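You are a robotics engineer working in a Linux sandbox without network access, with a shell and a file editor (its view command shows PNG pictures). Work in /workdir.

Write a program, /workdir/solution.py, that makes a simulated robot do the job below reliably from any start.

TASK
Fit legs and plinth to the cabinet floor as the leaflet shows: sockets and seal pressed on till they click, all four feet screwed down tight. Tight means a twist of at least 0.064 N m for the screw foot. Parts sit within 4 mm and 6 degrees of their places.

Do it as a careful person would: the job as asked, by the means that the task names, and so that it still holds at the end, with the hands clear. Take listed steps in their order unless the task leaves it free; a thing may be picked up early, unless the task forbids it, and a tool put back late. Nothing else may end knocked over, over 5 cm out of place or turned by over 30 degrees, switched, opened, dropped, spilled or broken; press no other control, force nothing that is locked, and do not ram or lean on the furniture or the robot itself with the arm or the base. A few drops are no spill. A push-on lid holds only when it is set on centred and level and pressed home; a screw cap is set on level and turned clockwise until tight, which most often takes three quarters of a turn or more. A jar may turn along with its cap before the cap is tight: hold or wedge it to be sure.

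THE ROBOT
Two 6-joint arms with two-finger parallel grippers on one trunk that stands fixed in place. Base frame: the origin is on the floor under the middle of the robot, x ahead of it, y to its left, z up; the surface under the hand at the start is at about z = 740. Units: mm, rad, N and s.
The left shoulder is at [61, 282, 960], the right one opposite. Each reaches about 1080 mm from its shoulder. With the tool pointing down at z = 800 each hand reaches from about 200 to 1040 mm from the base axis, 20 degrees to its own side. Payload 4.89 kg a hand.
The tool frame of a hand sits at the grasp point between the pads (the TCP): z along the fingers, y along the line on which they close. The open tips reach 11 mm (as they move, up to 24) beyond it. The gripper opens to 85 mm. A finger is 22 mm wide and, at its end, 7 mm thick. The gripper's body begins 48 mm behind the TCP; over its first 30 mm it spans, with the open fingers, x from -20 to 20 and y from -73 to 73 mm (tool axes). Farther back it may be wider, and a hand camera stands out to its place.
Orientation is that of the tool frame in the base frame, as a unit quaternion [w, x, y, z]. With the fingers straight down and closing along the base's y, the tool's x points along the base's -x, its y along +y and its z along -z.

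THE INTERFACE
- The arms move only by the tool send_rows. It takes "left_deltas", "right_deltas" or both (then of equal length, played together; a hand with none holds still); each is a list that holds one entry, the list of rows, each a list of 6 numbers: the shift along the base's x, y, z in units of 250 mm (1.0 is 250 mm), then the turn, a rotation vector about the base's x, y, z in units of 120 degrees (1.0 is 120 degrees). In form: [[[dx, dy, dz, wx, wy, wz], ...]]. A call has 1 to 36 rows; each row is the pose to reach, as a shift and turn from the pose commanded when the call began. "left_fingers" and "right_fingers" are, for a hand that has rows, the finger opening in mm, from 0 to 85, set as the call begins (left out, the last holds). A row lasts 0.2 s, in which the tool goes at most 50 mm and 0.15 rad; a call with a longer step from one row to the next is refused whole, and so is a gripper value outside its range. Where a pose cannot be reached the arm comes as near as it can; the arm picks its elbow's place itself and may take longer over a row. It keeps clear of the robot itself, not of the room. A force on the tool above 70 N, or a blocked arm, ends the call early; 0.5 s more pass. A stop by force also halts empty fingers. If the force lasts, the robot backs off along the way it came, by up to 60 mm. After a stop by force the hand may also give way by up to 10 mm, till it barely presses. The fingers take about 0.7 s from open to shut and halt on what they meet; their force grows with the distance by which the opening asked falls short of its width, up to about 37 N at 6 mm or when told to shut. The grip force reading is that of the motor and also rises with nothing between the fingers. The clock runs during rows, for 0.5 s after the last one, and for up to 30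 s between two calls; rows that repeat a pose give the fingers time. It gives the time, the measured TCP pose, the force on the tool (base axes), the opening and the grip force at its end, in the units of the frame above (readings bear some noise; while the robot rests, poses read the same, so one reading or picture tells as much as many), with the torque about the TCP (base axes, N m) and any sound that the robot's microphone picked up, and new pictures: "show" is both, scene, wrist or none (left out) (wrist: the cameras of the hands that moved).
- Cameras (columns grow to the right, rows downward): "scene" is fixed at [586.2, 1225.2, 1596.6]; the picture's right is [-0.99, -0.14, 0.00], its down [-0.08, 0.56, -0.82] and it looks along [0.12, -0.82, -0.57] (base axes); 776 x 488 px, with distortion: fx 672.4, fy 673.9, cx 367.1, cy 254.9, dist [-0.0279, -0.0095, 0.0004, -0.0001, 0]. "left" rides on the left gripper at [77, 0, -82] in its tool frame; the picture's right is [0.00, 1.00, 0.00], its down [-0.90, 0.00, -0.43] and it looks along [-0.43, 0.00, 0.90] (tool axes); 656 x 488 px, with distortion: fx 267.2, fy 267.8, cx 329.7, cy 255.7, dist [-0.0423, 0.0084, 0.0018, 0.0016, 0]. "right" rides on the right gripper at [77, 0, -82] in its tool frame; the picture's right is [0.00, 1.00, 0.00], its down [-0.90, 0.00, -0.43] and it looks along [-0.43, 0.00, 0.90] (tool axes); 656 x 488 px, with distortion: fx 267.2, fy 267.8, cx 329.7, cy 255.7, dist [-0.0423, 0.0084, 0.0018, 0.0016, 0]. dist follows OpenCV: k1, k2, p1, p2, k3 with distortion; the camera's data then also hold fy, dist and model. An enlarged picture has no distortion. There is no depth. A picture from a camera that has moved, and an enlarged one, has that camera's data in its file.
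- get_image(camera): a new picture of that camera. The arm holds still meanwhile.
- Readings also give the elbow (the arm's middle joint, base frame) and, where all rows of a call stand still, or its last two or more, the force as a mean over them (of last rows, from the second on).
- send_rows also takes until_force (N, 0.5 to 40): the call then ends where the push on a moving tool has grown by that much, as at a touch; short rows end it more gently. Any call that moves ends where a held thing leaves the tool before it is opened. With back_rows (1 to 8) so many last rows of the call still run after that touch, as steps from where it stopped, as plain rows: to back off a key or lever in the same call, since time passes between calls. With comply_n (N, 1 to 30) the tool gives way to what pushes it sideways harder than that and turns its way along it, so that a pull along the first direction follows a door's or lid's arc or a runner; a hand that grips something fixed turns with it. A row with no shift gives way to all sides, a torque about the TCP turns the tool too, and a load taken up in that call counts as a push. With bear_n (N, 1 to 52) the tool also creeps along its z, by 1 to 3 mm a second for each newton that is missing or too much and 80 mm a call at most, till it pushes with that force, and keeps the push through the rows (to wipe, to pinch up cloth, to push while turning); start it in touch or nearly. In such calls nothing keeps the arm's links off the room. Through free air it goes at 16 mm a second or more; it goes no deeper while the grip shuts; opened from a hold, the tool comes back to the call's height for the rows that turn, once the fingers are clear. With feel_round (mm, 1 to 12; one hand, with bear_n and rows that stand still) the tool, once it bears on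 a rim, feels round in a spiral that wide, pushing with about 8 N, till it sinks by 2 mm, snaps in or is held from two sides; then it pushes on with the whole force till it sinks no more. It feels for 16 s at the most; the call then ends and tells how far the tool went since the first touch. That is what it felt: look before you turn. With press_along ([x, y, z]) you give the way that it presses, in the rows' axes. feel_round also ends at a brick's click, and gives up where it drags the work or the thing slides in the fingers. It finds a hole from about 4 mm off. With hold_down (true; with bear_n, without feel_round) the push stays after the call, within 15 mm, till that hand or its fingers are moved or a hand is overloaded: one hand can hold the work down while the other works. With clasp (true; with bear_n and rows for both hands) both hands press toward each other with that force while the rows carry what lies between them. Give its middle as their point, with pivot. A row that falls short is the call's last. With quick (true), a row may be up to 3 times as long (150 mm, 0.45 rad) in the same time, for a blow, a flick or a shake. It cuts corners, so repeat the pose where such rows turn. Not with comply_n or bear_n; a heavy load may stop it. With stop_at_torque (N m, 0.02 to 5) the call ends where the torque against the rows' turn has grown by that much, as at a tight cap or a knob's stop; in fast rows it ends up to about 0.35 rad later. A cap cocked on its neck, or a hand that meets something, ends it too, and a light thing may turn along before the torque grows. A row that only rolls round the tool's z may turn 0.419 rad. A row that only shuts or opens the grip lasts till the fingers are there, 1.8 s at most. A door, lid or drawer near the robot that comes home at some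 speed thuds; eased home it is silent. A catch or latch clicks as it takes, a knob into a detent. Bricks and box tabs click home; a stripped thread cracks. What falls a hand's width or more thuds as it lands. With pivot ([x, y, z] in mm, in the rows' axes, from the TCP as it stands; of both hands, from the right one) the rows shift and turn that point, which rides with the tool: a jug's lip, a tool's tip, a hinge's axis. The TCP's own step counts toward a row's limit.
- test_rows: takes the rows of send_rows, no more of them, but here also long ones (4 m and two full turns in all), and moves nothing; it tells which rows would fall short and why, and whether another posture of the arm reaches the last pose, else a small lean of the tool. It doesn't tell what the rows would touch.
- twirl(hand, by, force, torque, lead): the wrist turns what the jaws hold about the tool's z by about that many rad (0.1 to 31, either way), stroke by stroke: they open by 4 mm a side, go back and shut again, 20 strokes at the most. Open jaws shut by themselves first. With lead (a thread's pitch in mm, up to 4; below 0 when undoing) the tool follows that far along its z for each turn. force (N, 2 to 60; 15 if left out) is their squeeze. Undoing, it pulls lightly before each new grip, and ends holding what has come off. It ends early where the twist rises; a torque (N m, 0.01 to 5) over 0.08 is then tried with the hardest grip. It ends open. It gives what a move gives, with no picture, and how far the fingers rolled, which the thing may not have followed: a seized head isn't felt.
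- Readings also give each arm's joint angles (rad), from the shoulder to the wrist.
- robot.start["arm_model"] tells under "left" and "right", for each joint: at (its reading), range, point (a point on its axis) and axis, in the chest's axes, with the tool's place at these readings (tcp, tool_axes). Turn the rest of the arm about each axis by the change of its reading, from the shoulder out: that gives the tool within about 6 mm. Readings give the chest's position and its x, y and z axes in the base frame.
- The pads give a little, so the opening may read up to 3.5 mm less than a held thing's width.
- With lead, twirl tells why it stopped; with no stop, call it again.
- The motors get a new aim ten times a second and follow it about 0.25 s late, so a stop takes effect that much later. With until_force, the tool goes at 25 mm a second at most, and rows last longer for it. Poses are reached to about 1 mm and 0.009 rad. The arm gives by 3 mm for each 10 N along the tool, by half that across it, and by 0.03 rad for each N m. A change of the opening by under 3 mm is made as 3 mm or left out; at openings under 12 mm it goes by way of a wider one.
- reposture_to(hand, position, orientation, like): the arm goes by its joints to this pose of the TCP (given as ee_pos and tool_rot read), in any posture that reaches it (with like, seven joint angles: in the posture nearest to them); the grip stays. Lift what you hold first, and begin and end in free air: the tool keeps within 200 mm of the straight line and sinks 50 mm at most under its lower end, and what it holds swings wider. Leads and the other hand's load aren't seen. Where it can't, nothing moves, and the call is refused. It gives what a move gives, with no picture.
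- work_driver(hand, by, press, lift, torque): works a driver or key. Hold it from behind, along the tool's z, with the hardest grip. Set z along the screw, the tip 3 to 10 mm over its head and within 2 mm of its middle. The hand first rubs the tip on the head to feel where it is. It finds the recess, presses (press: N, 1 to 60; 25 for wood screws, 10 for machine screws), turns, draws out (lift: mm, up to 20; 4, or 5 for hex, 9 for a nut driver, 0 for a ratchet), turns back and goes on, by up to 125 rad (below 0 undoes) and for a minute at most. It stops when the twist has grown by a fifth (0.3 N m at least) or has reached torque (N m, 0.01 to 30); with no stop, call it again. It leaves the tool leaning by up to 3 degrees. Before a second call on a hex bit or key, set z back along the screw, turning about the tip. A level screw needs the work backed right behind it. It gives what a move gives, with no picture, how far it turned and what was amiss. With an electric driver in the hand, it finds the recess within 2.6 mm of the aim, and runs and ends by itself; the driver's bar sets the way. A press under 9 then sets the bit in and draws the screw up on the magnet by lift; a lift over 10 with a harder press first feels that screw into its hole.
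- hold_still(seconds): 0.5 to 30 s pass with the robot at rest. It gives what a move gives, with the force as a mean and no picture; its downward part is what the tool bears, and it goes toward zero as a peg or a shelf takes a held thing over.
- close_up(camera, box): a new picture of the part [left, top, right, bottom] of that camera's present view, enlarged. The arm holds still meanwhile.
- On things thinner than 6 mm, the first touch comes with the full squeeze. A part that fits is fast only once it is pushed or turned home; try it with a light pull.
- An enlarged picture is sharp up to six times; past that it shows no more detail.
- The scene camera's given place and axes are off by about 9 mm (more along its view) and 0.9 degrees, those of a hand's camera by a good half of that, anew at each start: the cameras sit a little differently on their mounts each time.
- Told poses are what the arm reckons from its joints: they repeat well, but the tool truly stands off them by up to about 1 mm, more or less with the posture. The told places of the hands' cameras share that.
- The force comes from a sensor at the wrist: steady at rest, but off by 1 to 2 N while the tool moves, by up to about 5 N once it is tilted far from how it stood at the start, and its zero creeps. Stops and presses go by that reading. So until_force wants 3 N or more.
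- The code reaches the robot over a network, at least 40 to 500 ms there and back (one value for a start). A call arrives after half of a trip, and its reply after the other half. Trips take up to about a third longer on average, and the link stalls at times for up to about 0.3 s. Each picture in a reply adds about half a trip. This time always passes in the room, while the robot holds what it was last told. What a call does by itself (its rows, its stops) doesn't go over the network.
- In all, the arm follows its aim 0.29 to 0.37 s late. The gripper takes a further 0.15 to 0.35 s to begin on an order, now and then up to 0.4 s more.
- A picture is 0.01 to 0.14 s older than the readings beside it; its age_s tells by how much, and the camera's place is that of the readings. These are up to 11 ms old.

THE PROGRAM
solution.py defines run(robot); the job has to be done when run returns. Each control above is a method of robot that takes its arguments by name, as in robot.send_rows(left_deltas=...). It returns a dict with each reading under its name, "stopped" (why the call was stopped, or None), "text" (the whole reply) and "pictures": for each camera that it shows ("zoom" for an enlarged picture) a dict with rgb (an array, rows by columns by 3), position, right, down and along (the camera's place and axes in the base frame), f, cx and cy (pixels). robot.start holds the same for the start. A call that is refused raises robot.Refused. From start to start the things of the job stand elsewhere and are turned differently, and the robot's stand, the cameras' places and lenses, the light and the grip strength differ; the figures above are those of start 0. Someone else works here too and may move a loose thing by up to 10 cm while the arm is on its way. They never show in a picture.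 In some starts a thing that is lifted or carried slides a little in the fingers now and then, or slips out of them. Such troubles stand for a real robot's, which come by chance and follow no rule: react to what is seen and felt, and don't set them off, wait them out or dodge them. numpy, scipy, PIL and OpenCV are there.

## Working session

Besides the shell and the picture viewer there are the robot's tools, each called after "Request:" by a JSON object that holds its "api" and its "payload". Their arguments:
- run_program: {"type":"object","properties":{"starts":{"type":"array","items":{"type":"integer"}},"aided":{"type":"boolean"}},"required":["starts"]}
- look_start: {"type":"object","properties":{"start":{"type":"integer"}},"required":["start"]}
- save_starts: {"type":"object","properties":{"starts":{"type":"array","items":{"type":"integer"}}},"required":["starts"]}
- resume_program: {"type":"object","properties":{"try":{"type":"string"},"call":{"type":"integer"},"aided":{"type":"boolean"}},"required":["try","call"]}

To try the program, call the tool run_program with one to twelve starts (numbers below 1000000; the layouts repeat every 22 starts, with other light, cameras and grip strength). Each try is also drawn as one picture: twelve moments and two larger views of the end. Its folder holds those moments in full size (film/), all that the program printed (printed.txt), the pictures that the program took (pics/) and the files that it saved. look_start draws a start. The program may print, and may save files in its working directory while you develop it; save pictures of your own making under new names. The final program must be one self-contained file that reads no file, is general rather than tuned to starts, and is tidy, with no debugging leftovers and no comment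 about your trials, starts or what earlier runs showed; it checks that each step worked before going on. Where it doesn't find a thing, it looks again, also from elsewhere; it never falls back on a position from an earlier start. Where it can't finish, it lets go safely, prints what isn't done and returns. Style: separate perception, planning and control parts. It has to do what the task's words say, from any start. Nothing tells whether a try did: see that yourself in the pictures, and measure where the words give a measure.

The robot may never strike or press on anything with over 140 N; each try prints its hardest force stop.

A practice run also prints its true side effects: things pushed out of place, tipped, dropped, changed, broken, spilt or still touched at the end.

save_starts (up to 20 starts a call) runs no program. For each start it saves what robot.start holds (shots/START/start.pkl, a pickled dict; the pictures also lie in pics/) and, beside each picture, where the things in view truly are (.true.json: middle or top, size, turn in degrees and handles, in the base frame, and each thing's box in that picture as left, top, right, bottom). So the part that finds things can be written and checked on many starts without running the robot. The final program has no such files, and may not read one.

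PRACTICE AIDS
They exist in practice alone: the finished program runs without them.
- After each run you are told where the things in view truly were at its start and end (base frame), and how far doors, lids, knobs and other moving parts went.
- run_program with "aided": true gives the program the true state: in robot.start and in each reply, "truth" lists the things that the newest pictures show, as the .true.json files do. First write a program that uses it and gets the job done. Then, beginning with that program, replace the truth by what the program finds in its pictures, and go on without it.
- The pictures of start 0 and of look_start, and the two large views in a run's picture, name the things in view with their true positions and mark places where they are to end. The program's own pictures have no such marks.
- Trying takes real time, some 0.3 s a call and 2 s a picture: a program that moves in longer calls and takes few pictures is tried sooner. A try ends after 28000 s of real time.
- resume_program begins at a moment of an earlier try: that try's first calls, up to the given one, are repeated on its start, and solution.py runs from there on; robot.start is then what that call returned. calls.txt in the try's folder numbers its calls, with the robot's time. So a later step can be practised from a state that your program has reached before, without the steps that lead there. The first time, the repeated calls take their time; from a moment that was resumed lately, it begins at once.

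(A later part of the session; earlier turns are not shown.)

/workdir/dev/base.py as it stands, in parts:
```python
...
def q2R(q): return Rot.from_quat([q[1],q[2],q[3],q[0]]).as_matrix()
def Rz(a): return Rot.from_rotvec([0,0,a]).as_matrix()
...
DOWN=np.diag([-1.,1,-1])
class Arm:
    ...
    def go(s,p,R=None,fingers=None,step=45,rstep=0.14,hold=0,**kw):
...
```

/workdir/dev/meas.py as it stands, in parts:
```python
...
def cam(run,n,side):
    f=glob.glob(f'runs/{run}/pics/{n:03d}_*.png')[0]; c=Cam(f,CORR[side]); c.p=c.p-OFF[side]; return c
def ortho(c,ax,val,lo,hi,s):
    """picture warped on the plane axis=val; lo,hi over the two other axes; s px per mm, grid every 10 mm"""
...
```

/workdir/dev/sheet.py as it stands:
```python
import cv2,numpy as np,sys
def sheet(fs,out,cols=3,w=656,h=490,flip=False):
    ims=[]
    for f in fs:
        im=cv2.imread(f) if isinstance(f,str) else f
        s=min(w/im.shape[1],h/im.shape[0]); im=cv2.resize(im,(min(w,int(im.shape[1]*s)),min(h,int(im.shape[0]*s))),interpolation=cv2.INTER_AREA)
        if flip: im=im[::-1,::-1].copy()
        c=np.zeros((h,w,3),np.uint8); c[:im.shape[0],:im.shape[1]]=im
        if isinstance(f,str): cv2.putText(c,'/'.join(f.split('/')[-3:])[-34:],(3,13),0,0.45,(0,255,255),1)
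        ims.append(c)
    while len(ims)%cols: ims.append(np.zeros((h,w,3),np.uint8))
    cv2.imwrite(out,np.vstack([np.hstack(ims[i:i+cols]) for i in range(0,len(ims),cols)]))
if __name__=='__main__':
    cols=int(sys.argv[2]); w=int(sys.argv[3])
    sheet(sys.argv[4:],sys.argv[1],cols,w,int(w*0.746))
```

View /workdir/pics/a.png

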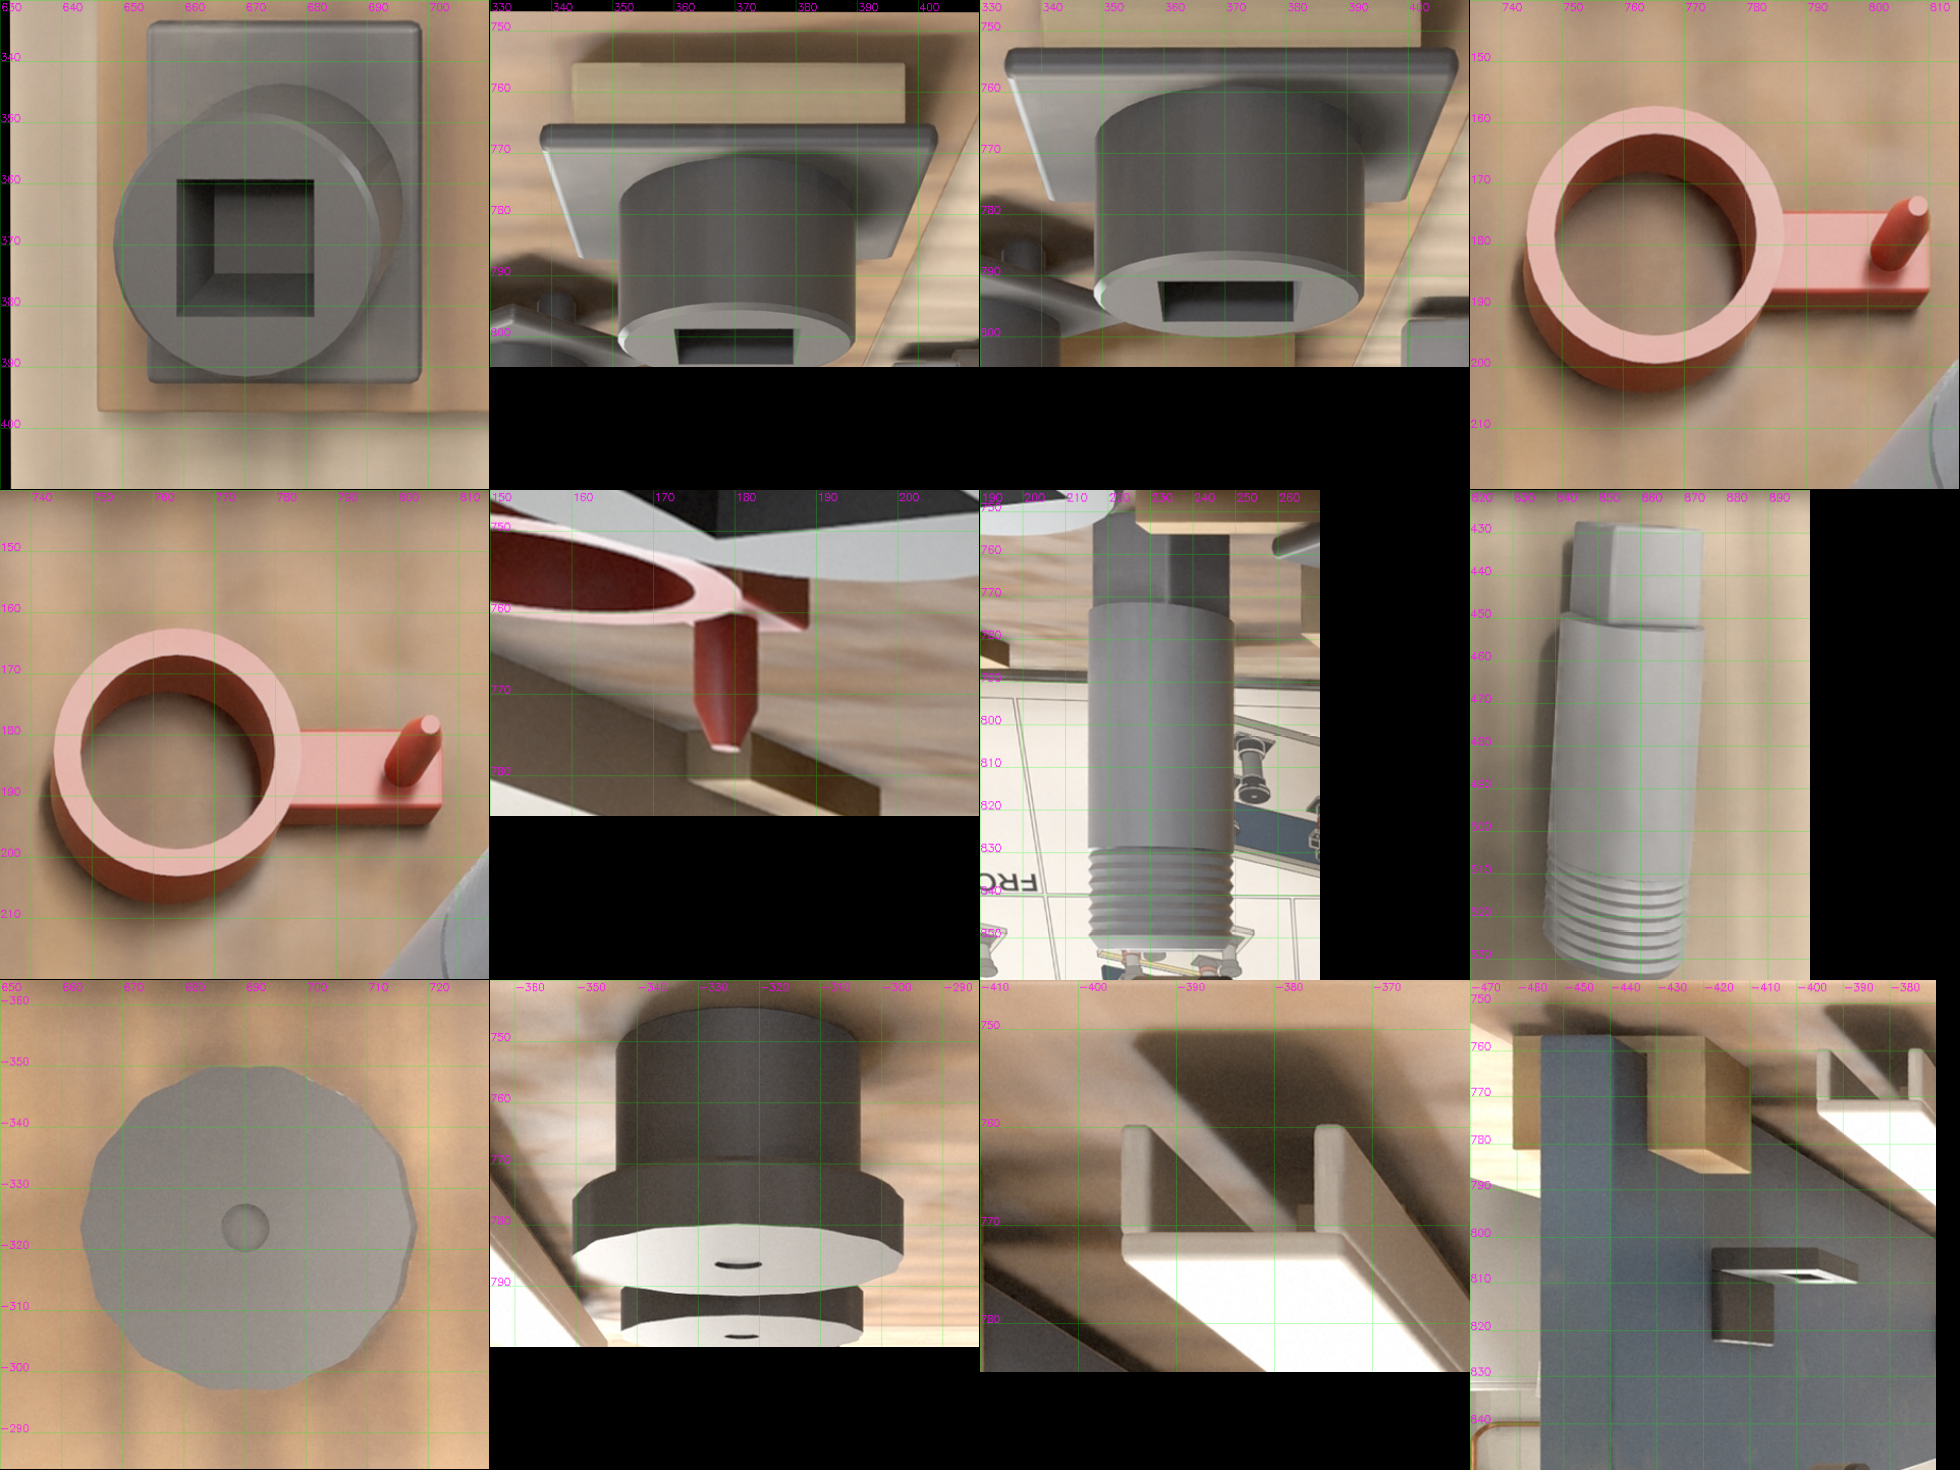

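```bash
cd /workdir; python3 - <<'E'
import sys; sys.path.insert(0,'dev')
from meas import *
from sheet import sheet
A='007_start0';B='008_start0'
ims=[ortho(cam(A,18,'right'),2,796,(650,-460),(730,-380),6),
ortho(cam(A,19,'right'),2,796,(860,-460),(940,-380),6),
ortho(cam(B,80,'right'),1,-412,(860,750),(940,830),6),
ortho(cam(B,80,'right'),1,-436,(860,750),(950,840),5),
ortho(cam(B,69,'right'),0,682,(-470,745),(-370,850),4.5),
ortho(cam(A,14,'left'),2,772,(810,250),(960,400),3.2),
ortho(cam(B,62,'left'),0,660,(60,735),(140,785),6),
ortho(cam(A,7,'left'),2,760,(735,140),(815,220),6),
]
sheet(ims,'pics/a.png',4,490,490)
a=cv2.imread('pics/a.png')
b=[ortho(cam(B,2,'left'),2,770,(600,-230),(1000,170),1.6),ortho(cam(B,0,'left'),2,752,(560,100),(1100,640),1.2),ortho(cam(B,0,'right'),2,752,(560,-640),(1100,-100),1.2)]
sheet(b,'pics/b.png',3,653,653); b=cv2.imread('pics/b.png')
cv2.imwrite('pics/a.png',np.vstack([a[:,:1959],b]))
E
```

```text
(no output)
```

View /workdir/pics/a.png

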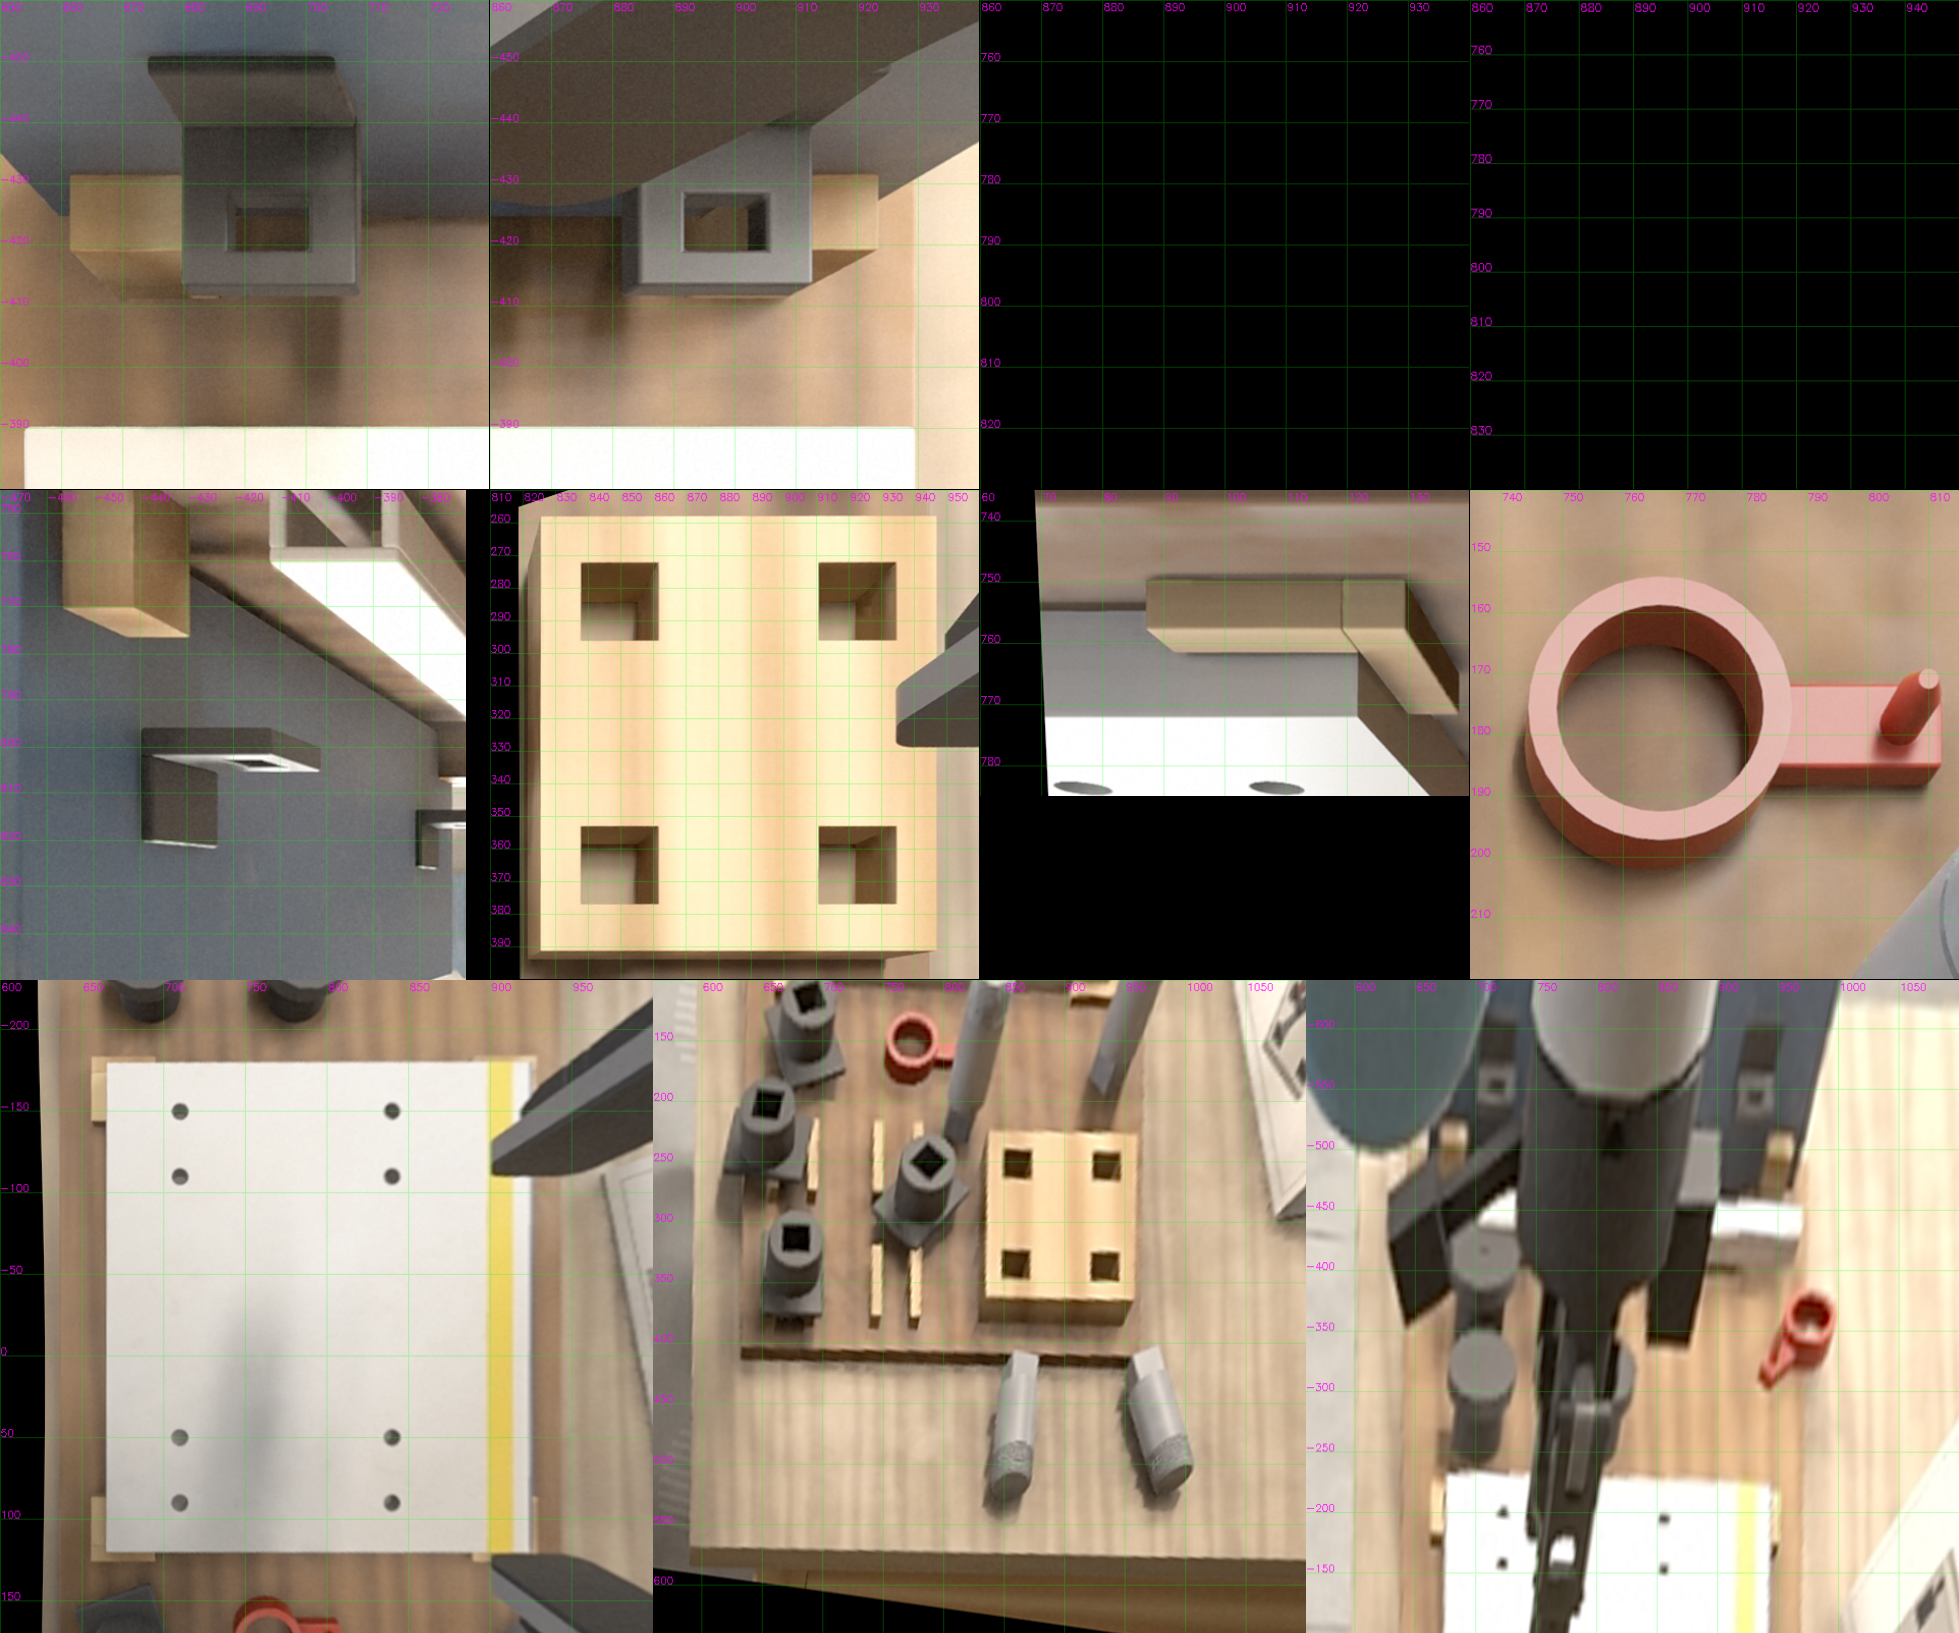

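```bash
cd /workdir; cat >> dev/base.py <<'E'
def brief(r,side,tag=''):
    known=('clock','left_','right_','chest','left joints','right joints')
    extra=[l for l in r['text'].split('\n') if not l.startswith(known)]
    print(tag,r['clock'],r[side+'_ee_pos'],'F',r[side+'_force'],'M',r[side+'_moment'],'gap',r[side+'_finger_gap'],r[side+'_finger_force'],'|',r['stopped'],extra)
def truth(r,name):
    print('   ',[(t['centre'],t['yaw'],t['tilt']) for t in r.get('truth',[]) if name in t['name']])
def sync(A,r):
    A.p=np.array(r[A.side+'_ee_pos'],float); A.R=q2R(r[A.side+'_tool_rot'])
def still(A,n,tag,**k):
    r=A.r.send_rows(**{A.side+'_deltas':[[[0.]*6]*n]},**k); brief(r,A.side,tag); return r
E
cat dev/base.py > solution.py; cat >> solution.py <<'E'
def run(robot):
    L=Arm(robot,'left'); Rr=Arm(robot,'right')
    O=np.array([0.5,-0.5,0])
    def g(p,R=None,tag='',**k):
        r=L.go(np.array(p)+O,R,**k); brief(r,'left',tag); return r
    for w in (0,44,85):
        g([780,0,900],DOWN,fingers=w); g([780,0,798],hold=2)
        g([780,0,775],step=1.5,until_force=4,tag='touch %d'%w)
    g([780,0,930]); g([670,370,930],fingers=70); g([670,370,793],hold=2)
    g([670,370,793],fingers=0,hold=5,tag='grip')
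    r=g([670,370,930],show='wrist'); robot.close_up(camera='left',box=[180,230,480,453])
    g([710,70,930]); r=g([710,70,815],hold=2,show='wrist')
    g([710,70,796],step=1,until_force=5,tag='touch')
    still(L,5,'bear10',bear_n=10);still(L,5,'bear20',bear_n=20); still(L,5,'bear30',bear_n=30); r=still(L,5,'bear45',bear_n=45,show='wrist'); truth(r,'socket')
    sync(L,r); g(L.p-O,fingers=70,hold=4); r=g([710,70,960],show='wrist'); truth(r,'socket')
    R=Rz(np.radians(-38))@DOWN
    g([929,188,920],R); g([929,188,850],hold=2); g([929,188,850],fingers=0,hold=5,tag='grip')
    r=g([900,188,960],show='wrist'); robot.close_up(camera='left',box=[180,230,480,453])
    g([710,70,960],DOWN); r=g([710,70,902],hold=2,show='wrist')
    g([710,70,868],step=1,until_force=5,tag='touch')
    r=still(L,5,'bear10',bear_n=10,feel_round=3,show='wrist'); truth(r,'tube')
    sync(L,r); g(L.p-O,fingers=70,hold=4); r=g([710,70,990],show='wrist'); truth(r,'tube')
E
```

```text
(no output)
```

Request:
{"api": "run_program", "payload": {"starts": [0], "aided": true}}

```text
start 0: the program ran to its end; ended at 95 s after 35 calls; force stops 0; side effects: none; picture: runs/009_start0/film.png
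truly, at the start (base frame, mm): leg tube middle [856.0, 477.0, 756.0], turned -177.0 degrees; leg tube middle [974.0, 470.0, 756.0], turned 163.0 degrees; leg tube middle [807.0, 232.0, 802.0], turned -71.0 degrees; leg tube middle [929.0, 188.0, 802.0], turned -38.0 degrees; plinth clip middle [778.0, 178.0, 764.0], turned -90.0 degrees; plinth clip middle [948.0, -314.0, 764.0], turned 45.0 degrees; plinth board middle [795.0, -434.0, 813.0], turned 180.0 degrees; leg socket middle [670.0, 370.0, 774.0], turned -90.0 degrees; screw foot middle [690.0, -238.0, 769.0], turned -90.0 degrees; leg socket middle [648.0, 267.0, 774.0], turned -167.0 degrees; screw foot middle [690.0, -324.0, 769.0], turned -90.0 degrees; leg socket middle [773.0, 308.0, 774.0], turned 131.0 degrees; screw foot middle [785.0, -238.0, 769.0], turned -90.0 degrees; leg socket middle [678.0, 181.0, 772.0], turned 71.0 degrees; screw foot middle [765.0, -324.0, 769.0], turned 165.0 degrees; plinth seal middle [795.0, -385.0, 766.0], turned 0.0 degrees
truly, at the end (base frame, mm): leg tube middle [856.0, 477.0, 756.0], turned -177.0 degrees; leg tube middle [974.0, 470.0, 756.0], turned 163.0 degrees; leg tube middle [807.0, 232.0, 802.0], turned -71.0 degrees; leg tube middle [708.0, 70.0, 828.0], turned 1.0 degrees; plinth clip middle [778.0, 178.0, 764.0], turned -90.0 degrees; plinth clip middle [948.0, -314.0, 764.0], turned 45.0 degrees; plinth board middle [795.0, -434.0, 813.0], turned 180.0 degrees; leg socket middle [708.0, 70.0, 780.0], turned -90.0 degrees; screw foot middle [690.0, -238.0, 769.0], turned -90.0 degrees; leg socket middle [648.0, 267.0, 774.0], turned -167.0 degrees; screw foot middle [690.0, -324.0, 769.0], turned -90.0 degrees; leg socket middle [773.0, 308.0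, 774.0], turned 131.0 degrees; screw foot middle [785.0, -238.0, 769.0], turned -90.0 degrees; leg socket middle [678.0, 181.0, 772.0], turned 71.0 degrees; screw foot middle [765.0, -324.0, 769.0], turned 165.0 degrees; plinth seal middle [795.0, -385.0, 766.0], turned 0.0 degrees
4, 19.1] M [0.03, 0.24, 0.0] gap 44.1 37.1 | None []
bear30 45.6 [710.0, 69.5, 802.3] F [-7.5, 3.9, 30.2] M [0.08, 0.32, 0.02] gap 44.1 36.5 | None []
bear45 47.6 [710.3, 69.5, 798.3] F [-11.2, 4.9, 43.3] M [0.17, 0.24, 0.04] gap 44.1 36.8 | None ['heard: snap']
    [([710.0, 69.0, 780.0], -90.0, 0), ([648.0, 267.0, 774.0], -167.0, 6), ([773.0, 308.0, 774.0], 131.0, 0), ([678.0, 181.0, 772.0], 71.0, 0)]
 50.9 [710.3, 69.5, 798.2] F [0.0, -0.2, 0.8] M [0.04, -0.02, 0.0] gap 70.3 0.1 | None []
 52.7 [710.4, 69.5, 939.0] F [0.5, 0.0, 0.0] M [0.01, 0.08, -0.02] gap 70.3 0.1 | None []
    [([710.0, 69.0, 780.0], -90.0, 0), ([648.0, 267.0, 774.0], -167.0, 6), ([773.0, 308.0, 774.0], 131.0, 0), ([678.0, 181.0, 772.0], 71.0, 0)]
 55.0 [929.5, 188.3, 898.4] F [-0.2, 0.3, 0.1] M [-0.04, -0.04, -0.01] gap 70.3 0.1 | None []
 56.8 [929.2, 187.7, 828.9] F [-0.1, 0.3, 0.9] M [-0.04, -0.01, 0.01] gap 70.3 0.1 | None []
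grip 59.8 [929.2, 187.7, 829.0] F [0.2, -0.2, 0.7] M [0.02, 0.02, 0.0] gap 31.8 36.8 | None []
 61.3 [900.2, 187.5, 938.8] F [0.5, 0.0, -0.1] M [0.02, 0.09, -0.01] gap 31.8 36.5 | None []
 63.8 [710.3, 69.8, 938.4] F [0.8, -0.1, -0.1] M [0.04, 0.11, 0.0] gap 31.8 37.0 | None []
 65.5 [710.6, 69.5, 880.5] F [0.3, 0.0, 0.4] M [0.0, 0.05, 0.0] gap 31.8 36.8 | None []
STOP stopped in row 31 (left hand): the force on the tool changed by as much as was asked; the commanded pose now lies on the row's line, as far along as the tool got
touch 72.6 [710.7, 69.4, 855.0] F [0.3, 0.2, 1.0] M [-0.05, 0.05, 0.01] gap 31.8 36.9 | stopped in row 31 (left hand): the force on the tool changed by as much as was asked; the commanded pose now lies on the row's line, as far along as the tool got ["stopped in row 31 (left hand): the force on the tool changed by as much as was asked; the commanded pose now lies on the row's line, as far along as the tool got"]
bear10 90.1 [709.3, 69.9, 855.0] F [1.6, -0.9, 10.6] M [-0.21, -0.12, -0.11] gap 31.8 37.1 | None ['the left tool went since the first touch: [-1.1, 0.5, 0.0]']
    [([856.0, 477.0, 756.0], -177.0, 90), ([974.0, 470.0, 756.0], 163.0, 90), ([807.0, 232.0, 802.0], -71.0, 0), ([708.0, 70.0, 828.0], 1.0, 1)]
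 93.2 [709.3, 70.0, 855.0] F [0.2, 0.3, 0.6] M [-0.03, 0.03, 0.0] gap 70.3 0.1 | None []
 95.0 [709.2, 70.6, 985.0] F [0.4, -0.2, -0.3] M [0.03, 0.08, -0.02] gap 70.3 0.1 | None []
    [([856.0, 477.0, 756.0], -177.0, 90), ([974.0, 470.0, 756.0], 163.0, 90), ([807.0, 232.0, 802.0], -71.0, 0), ([708.0, 70.0, 828.0], 1.0, 0)]
```

```bash
cd /workdir; head -32 runs/009_start0/printed.txt | cut -c1-230; ls runs/009_start0/pics/*.png | xargs -n1 basename | tr '\n' ' '; python3 dev/sheet.py pics/a.png 4 490 $(ls runs/009_start0/pics/*.png | tail -n +4)
```

```text
 2.5 [780.3, 0.2, 899.8] F [0.7, 0.1, 0.5] M [-0.02, 0.11, 0.01] gap 0.0 29.6 | None []
 4.4 [780.6, -0.1, 798.2] F [0.6, 0.2, 0.7] M [-0.01, 0.09, 0.0] gap 0.0 30.2 | None []
STOP stopped in row 6 (left hand): the force on the tool changed by as much as was asked; the commanded pose now lies on the row's line, as far along as the tool got
touch 0 6.5 [781.0, -0.1, 794.0] F [0.1, 0.1, 1.5] M [-0.01, -0.01, 0.02] gap 0.0 27.1 | stopped in row 6 (left hand): the force on the tool changed by as much as was asked; the commanded pose now lies on the row's line, as far al
 8.1 [779.5, -0.3, 899.7] F [0.2, 0.0, -0.2] M [0.02, 0.04, -0.01] gap 44.1 0.0 | None []
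 10.0 [780.3, -0.7, 798.1] F [0.2, 0.0, 0.5] M [0.02, 0.03, 0.01] gap 44.1 0.0 | None []
STOP stopped in row 7 (left hand): the force on the tool changed by as much as was asked; the commanded pose now lies on the row's line, as far along as the tool got
touch 44 12.1 [780.3, -0.8, 792.0] F [0.5, 0.3, 1.7] M [-0.03, 0.09, 0.02] gap 44.1 0.0 | stopped in row 7 (left hand): the force on the tool changed by as much as was asked; the commanded pose now lies on the row's line, as far a
 14.4 [780.2, 0.5, 900.0] F [0.2, -0.2, 0.0] M [0.05, 0.03, -0.02] gap 84.7 0.0 | None []
 16.3 [780.0, 0.1, 797.8] F [0.6, 0.4, 0.8] M [-0.05, 0.08, 0.01] gap 84.7 0.1 | None []
STOP stopped in row 15 (left hand): the force on the tool changed by as much as was asked; the commanded pose now lies on the row's line, as far along as the tool got
touch 85 20.2 [780.6, -0.2, 781.1] F [0.5, 0.1, 2.1] M [-0.04, 0.05, 0.01] gap 84.7 0.5 | stopped in row 15 (left hand): the force on the tool changed by as much as was asked; the commanded pose now lies on the row's line, as far 
 21.9 [780.1, -0.2, 930.2] F [0.7, 0.0, 0.2] M [0.01, 0.1, -0.03] gap 84.7 0.1 | None []
 24.7 [669.6, 369.6, 930.2] F [0.5, 0.0, 0.2] M [0.02, 0.03, 0.0] gap 70.7 0.1 | None []
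 26.8 [670.0, 369.7, 792.6] F [0.4, 0.6, 0.7] M [-0.09, 0.05, 0.01] gap 70.7 0.0 | None []
grip 29.6 [670.0, 369.6, 792.7] F [0.0, 0.9, 0.7] M [-0.13, 0.0, 0.01] gap 44.1 37.1 | None []
 31.3 [670.0, 369.5, 930.3] F [0.6, 0.2, -0.1] M [-0.02, 0.09, -0.02] gap 44.1 36.4 | None []
 34.3 [709.7, 69.6, 929.9] F [-0.1, -0.2, 0.3] M [0.04, 0.0, 0.0] gap 44.1 36.4 | None []
 36.2 [710.0, 70.1, 814.8] F [0.3, 0.2, 0.5] M [-0.01, 0.03, 0.01] gap 44.1 36.9 | None []
STOP stopped in row 12 (left hand): the force on the tool changed by as much as was asked; the commanded pose now lies on the row's line, as far along as the tool got
touch 39.7 [709.9, 69.7, 806.9] F [0.6, -0.1, 1.3] M [-0.01, 0.07, 0.01] gap 44.1 36.4 | stopped in row 12 (left hand): the force on the tool changed by as much as was asked; the commanded pose now lies on the row's line, as far a
bear10 41.7 [710.0, 69.9, 806.2] F [-1.4, 1.3, 9.3] M [-0.04, 0.2, 0.0] gap 44.1 36.2 | None []
bear20 43.6 [710.0, 69.7, 803.8] F [-4.4, 2.4, 19.1] M [0.03, 0.24, 0.0] gap 44.1 37.1 | None []
bear30 45.6 [710.0, 69.5, 802.3] F [-7.5, 3.9, 30.2] M [0.08, 0.32, 0.02] gap 44.1 36.5 | None []
bear45 47.6 [710.3, 69.5, 798.3] F [-11.2, 4.9, 43.3] M [0.17, 0.24, 0.04] gap 44.1 36.8 | None ['heard: snap']
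    [([710.0, 69.0, 780.0], -90.0, 0), ([648.0, 267.0, 774.0], -167.0, 6), ([773.0, 308.0, 774.0], 131.0, 0), ([678.0, 181.0, 772.0], 71.0, 0)]
 50.9 [710.3, 69.5, 798.2] F [0.0, -0.2, 0.8] M [0.04, -0.02, 0.0] gap 70.3 0.1 | None []
 52.7 [710.4, 69.5, 939.0] F [0.5, 0.0, 0.0] M [0.01, 0.08, -0.02] gap 70.3 0.1 | None []
    [([710.0, 69.0, 780.0], -90.0, 0), ([648.0, 267.0, 774.0], -167.0, 6), ([773.0, 308.0, 774.0], 131.0, 0), ([678.0, 181.0, 772.0], 71.0, 0)]
 55.0 [929.5, 188.3, 898.4] F [-0.2, 0.3, 0.1] M [-0.04, -0.04, -0.01] gap 70.3 0.1 | None []
 56.8 [929.2, 187.7, 828.9] F [-0.1, 0.3, 0.9] M [-0.04, -0.01, 0.01] gap 70.3 0.1 | None []
grip 59.8 [929.2, 187.7, 829.0] F [0.2, -0.2, 0.7] M [0.02, 0.02, 0.0] gap 31.8 36.8 | None []
000_left.png 000_right.png 000_scene.png 018_left.png 019_zoom.png 022_left.png 029_left.png 032_left.png 037_left.png 038_zoom.png 041_left.png 044_left.png 047_left.png 
```

View /workdir/pics/a.png

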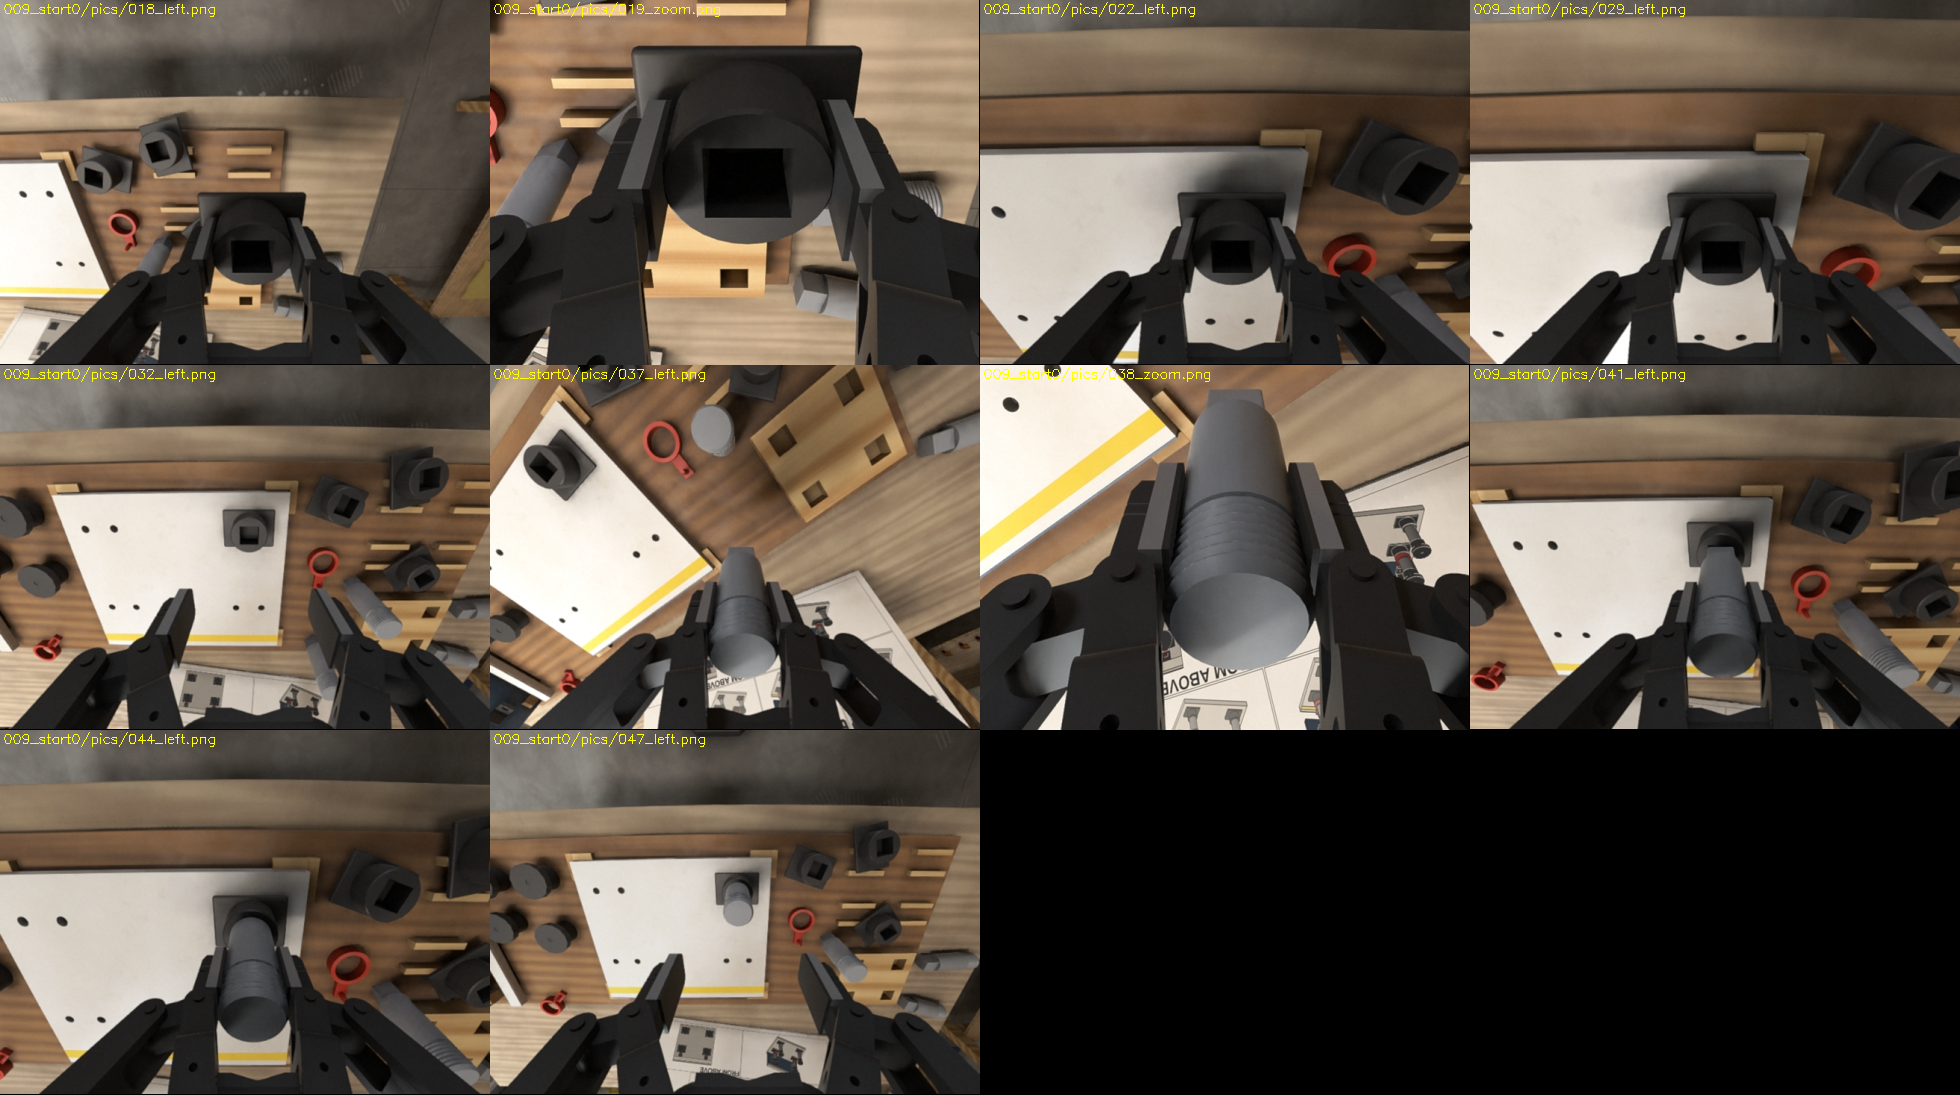

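```bash
cd /workdir; cat dev/base.py > solution.py; cat >> solution.py <<'E'
def run(robot):
    L=Arm(robot,'left'); Rr=Arm(robot,'right')
    def g(A,p,R=None,tag='',**k):
        O=np.array([0.5,-0.5,0]) if A is L else np.array([0.4,-0.9,0])
        r=A.go(np.array(p)+O,R,**k)
        if tag: brief(r,A.side,tag)
        return r
    g(L,[765,178,920],DOWN,fingers=60); g(L,[765,178,778],hold=2,tag='at'); g(L,[765,178,778],fingers=0,hold=3,tag='grip')
    g(L,[765,178,930]); g(L,[708,70,930]); r=g(L,[708,70,910],hold=2,show='wrist',tag='over')
    g(L,[708,70,824],step=3,until_force=5,tag='down',show='wrist')
    r=g(L,L.p-[.5,-.5,0],fingers=60,hold=3,tag='open',show='wrist'); truth(r,'clip')
    g(L,[708,70,950]); g(L,[700,350,1000])
    g(Rr,[690,-238,920],DOWN,fingers=75); g(Rr,[690,-238,788],hold=2,tag='at'); g(Rr,[690,-238,788],fingers=0,hold=3,tag='grip')
    g(Rr,[690,-238,950]); g(Rr,[708,70,950]); r=g(Rr,[708,70,922],hold=2,show='wrist',tag='over')
    r=g(Rr,[708,70,885],step=1,until_force=4,tag='down',show='wrist'); truth(r,'foot')
    for i in range(3):
        r=robot.twirl(hand='right',by=6.3,force=25,torque=0.1,lead=3); brief(r,'right','twirl')
        r=robot.get_image(camera='right'); truth(r,'foot')
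    sync(Rr,r); r=g(Rr,[708,70,980],show='both'); truth(r,'foot'); truth(r,'clip'); truth(r,'tube')
E
```

```text
(no output)
```

Request:
{"api": "resume_program", "payload": {"try": "runs/009_start0", "call": 35, "aided": true}}

```text
start 0: the program crashed; ended at 241 s after 23 calls; force stops 0; side effects: none; picture: runs/010_start0/film.png
truly, at the start (base frame, mm): leg tube middle [856.0, 477.0, 756.0], turned -177.0 degrees; leg tube middle [974.0, 470.0, 756.0], turned 163.0 degrees; leg tube middle [807.0, 232.0, 802.0], turned -71.0 degrees; leg tube middle [929.0, 188.0, 802.0], turned -38.0 degrees; plinth clip middle [778.0, 178.0, 764.0], turned -90.0 degrees; plinth clip middle [948.0, -314.0, 764.0], turned 45.0 degrees; plinth board middle [795.0, -434.0, 813.0], turned 180.0 degrees; leg socket middle [670.0, 370.0, 774.0], turned -90.0 degrees; screw foot middle [690.0, -238.0, 769.0], turned -90.0 degrees; leg socket middle [648.0, 267.0, 774.0], turned -167.0 degrees; screw foot middle [690.0, -324.0, 769.0], turned -90.0 degrees; leg socket middle [773.0, 308.0, 774.0], turned 131.0 degrees; screw foot middle [785.0, -238.0, 769.0], turned -90.0 degrees; leg socket middle [678.0, 181.0, 772.0], turned 71.0 degrees; screw foot middle [765.0, -324.0, 769.0], turned 165.0 degrees; plinth seal middle [795.0, -385.0, 766.0], turned 0.0 degrees
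truly, at the end (base frame, mm): leg tube middle [856.0, 477.0, 756.0], turned -177.0 degrees; leg tube middle [974.0, 470.0, 756.0], turned 163.0 degrees; leg tube middle [807.0, 232.0, 802.0], turned -71.0 degrees; leg tube middle [708.0, 70.0, 828.0], turned -1.0 degrees; plinth clip middle [721.0, 70.0, 812.0], turned -91.0 degrees; plinth clip middle [948.0, -314.0, 764.0], turned 45.0 degrees; plinth board middle [795.0, -434.0, 813.0], turned 180.0 degrees; leg socket middle [708.0, 70.0, 780.0], turned -90.0 degrees; screw foot middle [708.0, 70.0, 873.0], turned -92.0 degrees; leg socket middle [648.0, 267.0, 774.0], turned -167.0 degrees; screw foot middle [690.0, -324.0, 769.0], turned -90.0 degrees; leg socket middle [773.0, 308.0, 774.0], turned 131.0 degrees; screw foot middle [785.0, -238.0, 769.0], turned -90.0 degrees; leg socket middle [678.0, 181.0, 772.0], turned 71.0 degrees; plinth seal middle [795.0, -385.0, 766.0], turned 0.0 degrees; cabinet floor middle [794.0, -30.0, 761.0], turned -90.0 degrees
 -91.0, 0), ([948.0, -314.0, 764.0], 45.0, 0)]
at 123.6 [690.5, -239.1, 787.9] F [-0.1, 0.0, 0.1] M [0.0, -0.01, 0.01] gap 75.2 0.0 | None []
grip 126.0 [690.5, -239.1, 788.3] F [0.2, 0.1, 0.3] M [-0.02, 0.03, 0.01] gap 53.5 36.7 | None []
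over 131.8 [708.4, 69.3, 921.8] F [0.1, -0.1, 0.1] M [0.03, 0.01, 0.0] gap 53.5 37.0 | None []
STOP stopped in row 25 (right hand): the force on the tool changed by as much as was asked; the commanded pose now lies on the row's line, as far along as the tool got
down 137.7 [708.5, 69.7, 901.2] F [0.2, 0.3, 0.5] M [0.04, -0.02, 0.01] gap 53.5 36.7 | stopped in row 25 (right hand): the force on the tool changed by as much as was asked; the commanded pose now lies on the row's line, as far along as the tool got ["stopped in row 25 (right hand): the force on the tool changed by as much as was asked; the commanded pose now lies on the row's line, as far along as the tool got"]
    [([708.0, 69.0, 882.0], -90.0, 0), ([690.0, -324.0, 769.0], -90.0, 0), ([785.0, -238.0, 769.0], -90.0, 0), ([765.0, -324.0, 769.0], 165.0, 0)]
twirl 168.5 [709.0, 69.8, 898.7] F [-0.3, -0.1, 0.0] M [0.02, -0.04, -0.01] gap 66.1 0.1 | None ['fingers rolled: 6.301', 'strokes: 4']
    [([708.0, 70.0, 879.0], -90.0, 0), ([690.0, -324.0, 769.0], -90.0, 0), ([785.0, -238.0, 769.0], -90.0, 0)]
twirl 200.6 [707.6, 70.9, 897.4] F [-0.2, 0.2, -0.3] M [-0.02, -0.02, 0.0] gap 66.1 0.1 | None ['fingers rolled: 6.301', 'strokes: 4']
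    [([708.0, 70.0, 876.0], -90.0, 0), ([690.0, -324.0, 769.0], -90.0, 0), ([785.0, -238.0, 769.0], -90.0, 0)]
twirl 240.6 [707.9, 69.9, 896.2] F [-0.2, 0.1, -0.2] M [-0.03, -0.01, 0.0] gap 66.5 0.0 | the twist at the wrist rose to the torque asked for ['fingers rolled: 5.603', 'strokes: 5', 'stopped: the twist at the wrist rose to the torque asked for']
    [([708.0, 70.0, 873.0], -92.0, 0), ([690.0, -324.0, 769.0], -90.0, 0), ([785.0, -238.0, 769.0], -90.0, 0)]
Traceback (most recent call last):
  File "solution.py", line 70, in run
    sync(Rr,r); r=g(Rr,[708,70,980],show='both'); truth(r,'foot'); truth(r,'clip'); truth(r,'tube')
    ~~~~^^^^^^
  File "solution.py", line 49, in sync
    A.p=np.array(r[A.side+'_ee_pos'],float); A.R=q2R(r[A.side+'_tool_rot'])
                 ~^^^^^^^^^^^^^^^^^^
KeyError: 'right_ee_pos'
```

```bash
cd /workdir; head -8 runs/010_start0/printed.txt | cut -c1-200; cat runs/010_start0/calls.txt | tail -8; python3 dev/sheet.py pics/a.png 4 490 $(ls runs/010_start0/pics/*.png | tail -n 8)
```

```text
at 99.0 [765.9, 177.3, 778.6] F [-0.1, 0.1, 0.9] M [-0.01, -0.03, 0.01] gap 60.5 0.2 | None []
grip 101.3 [765.9, 177.3, 778.7] F [0.0, -0.2, 0.7] M [0.04, 0.0, 0.03] gap 42.0 36.4 | None []
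over 106.2 [708.9, 69.1, 910.5] F [-0.2, 0.3, 0.6] M [-0.03, -0.02, 0.01] gap 42.0 36.6 | None []
STOP stopped in row 29 (left hand): the force on the tool changed by as much as was asked; the commanded pose now lies on the row's line, as far along as the tool got
down 113.0 [709.4, 69.4, 832.0] F [0.3, -0.3, 0.1] M [0.07, 0.04, 0.02] gap 42.0 36.7 | stopped in row 29 (left hand): the force on the tool changed by as much as was asked; the commanded pose now lie
open 115.5 [709.5, 69.4, 832.4] F [0.3, -0.1, 1.2] M [0.01, 0.04, 0.02] gap 59.8 0.0 | None []
    [([721.0, 70.0, 812.0], -91.0, 0), ([948.0, -314.0, 764.0], 45.0, 0)]
at 123.6 [690.5, -239.1, 787.9] F [-0.1, 0.0, 0.1] M [0.0, -0.01, 0.01] gap 75.2 0.0 | None []
51 131.8 s send_rows
52 137.7 s send_rows
53 168.5 s twirl
54 168.8 s get_image
55 200.6 s twirl
56 200.9 s get_image
57 240.6 s twirl
58 240.8 s get_image
```

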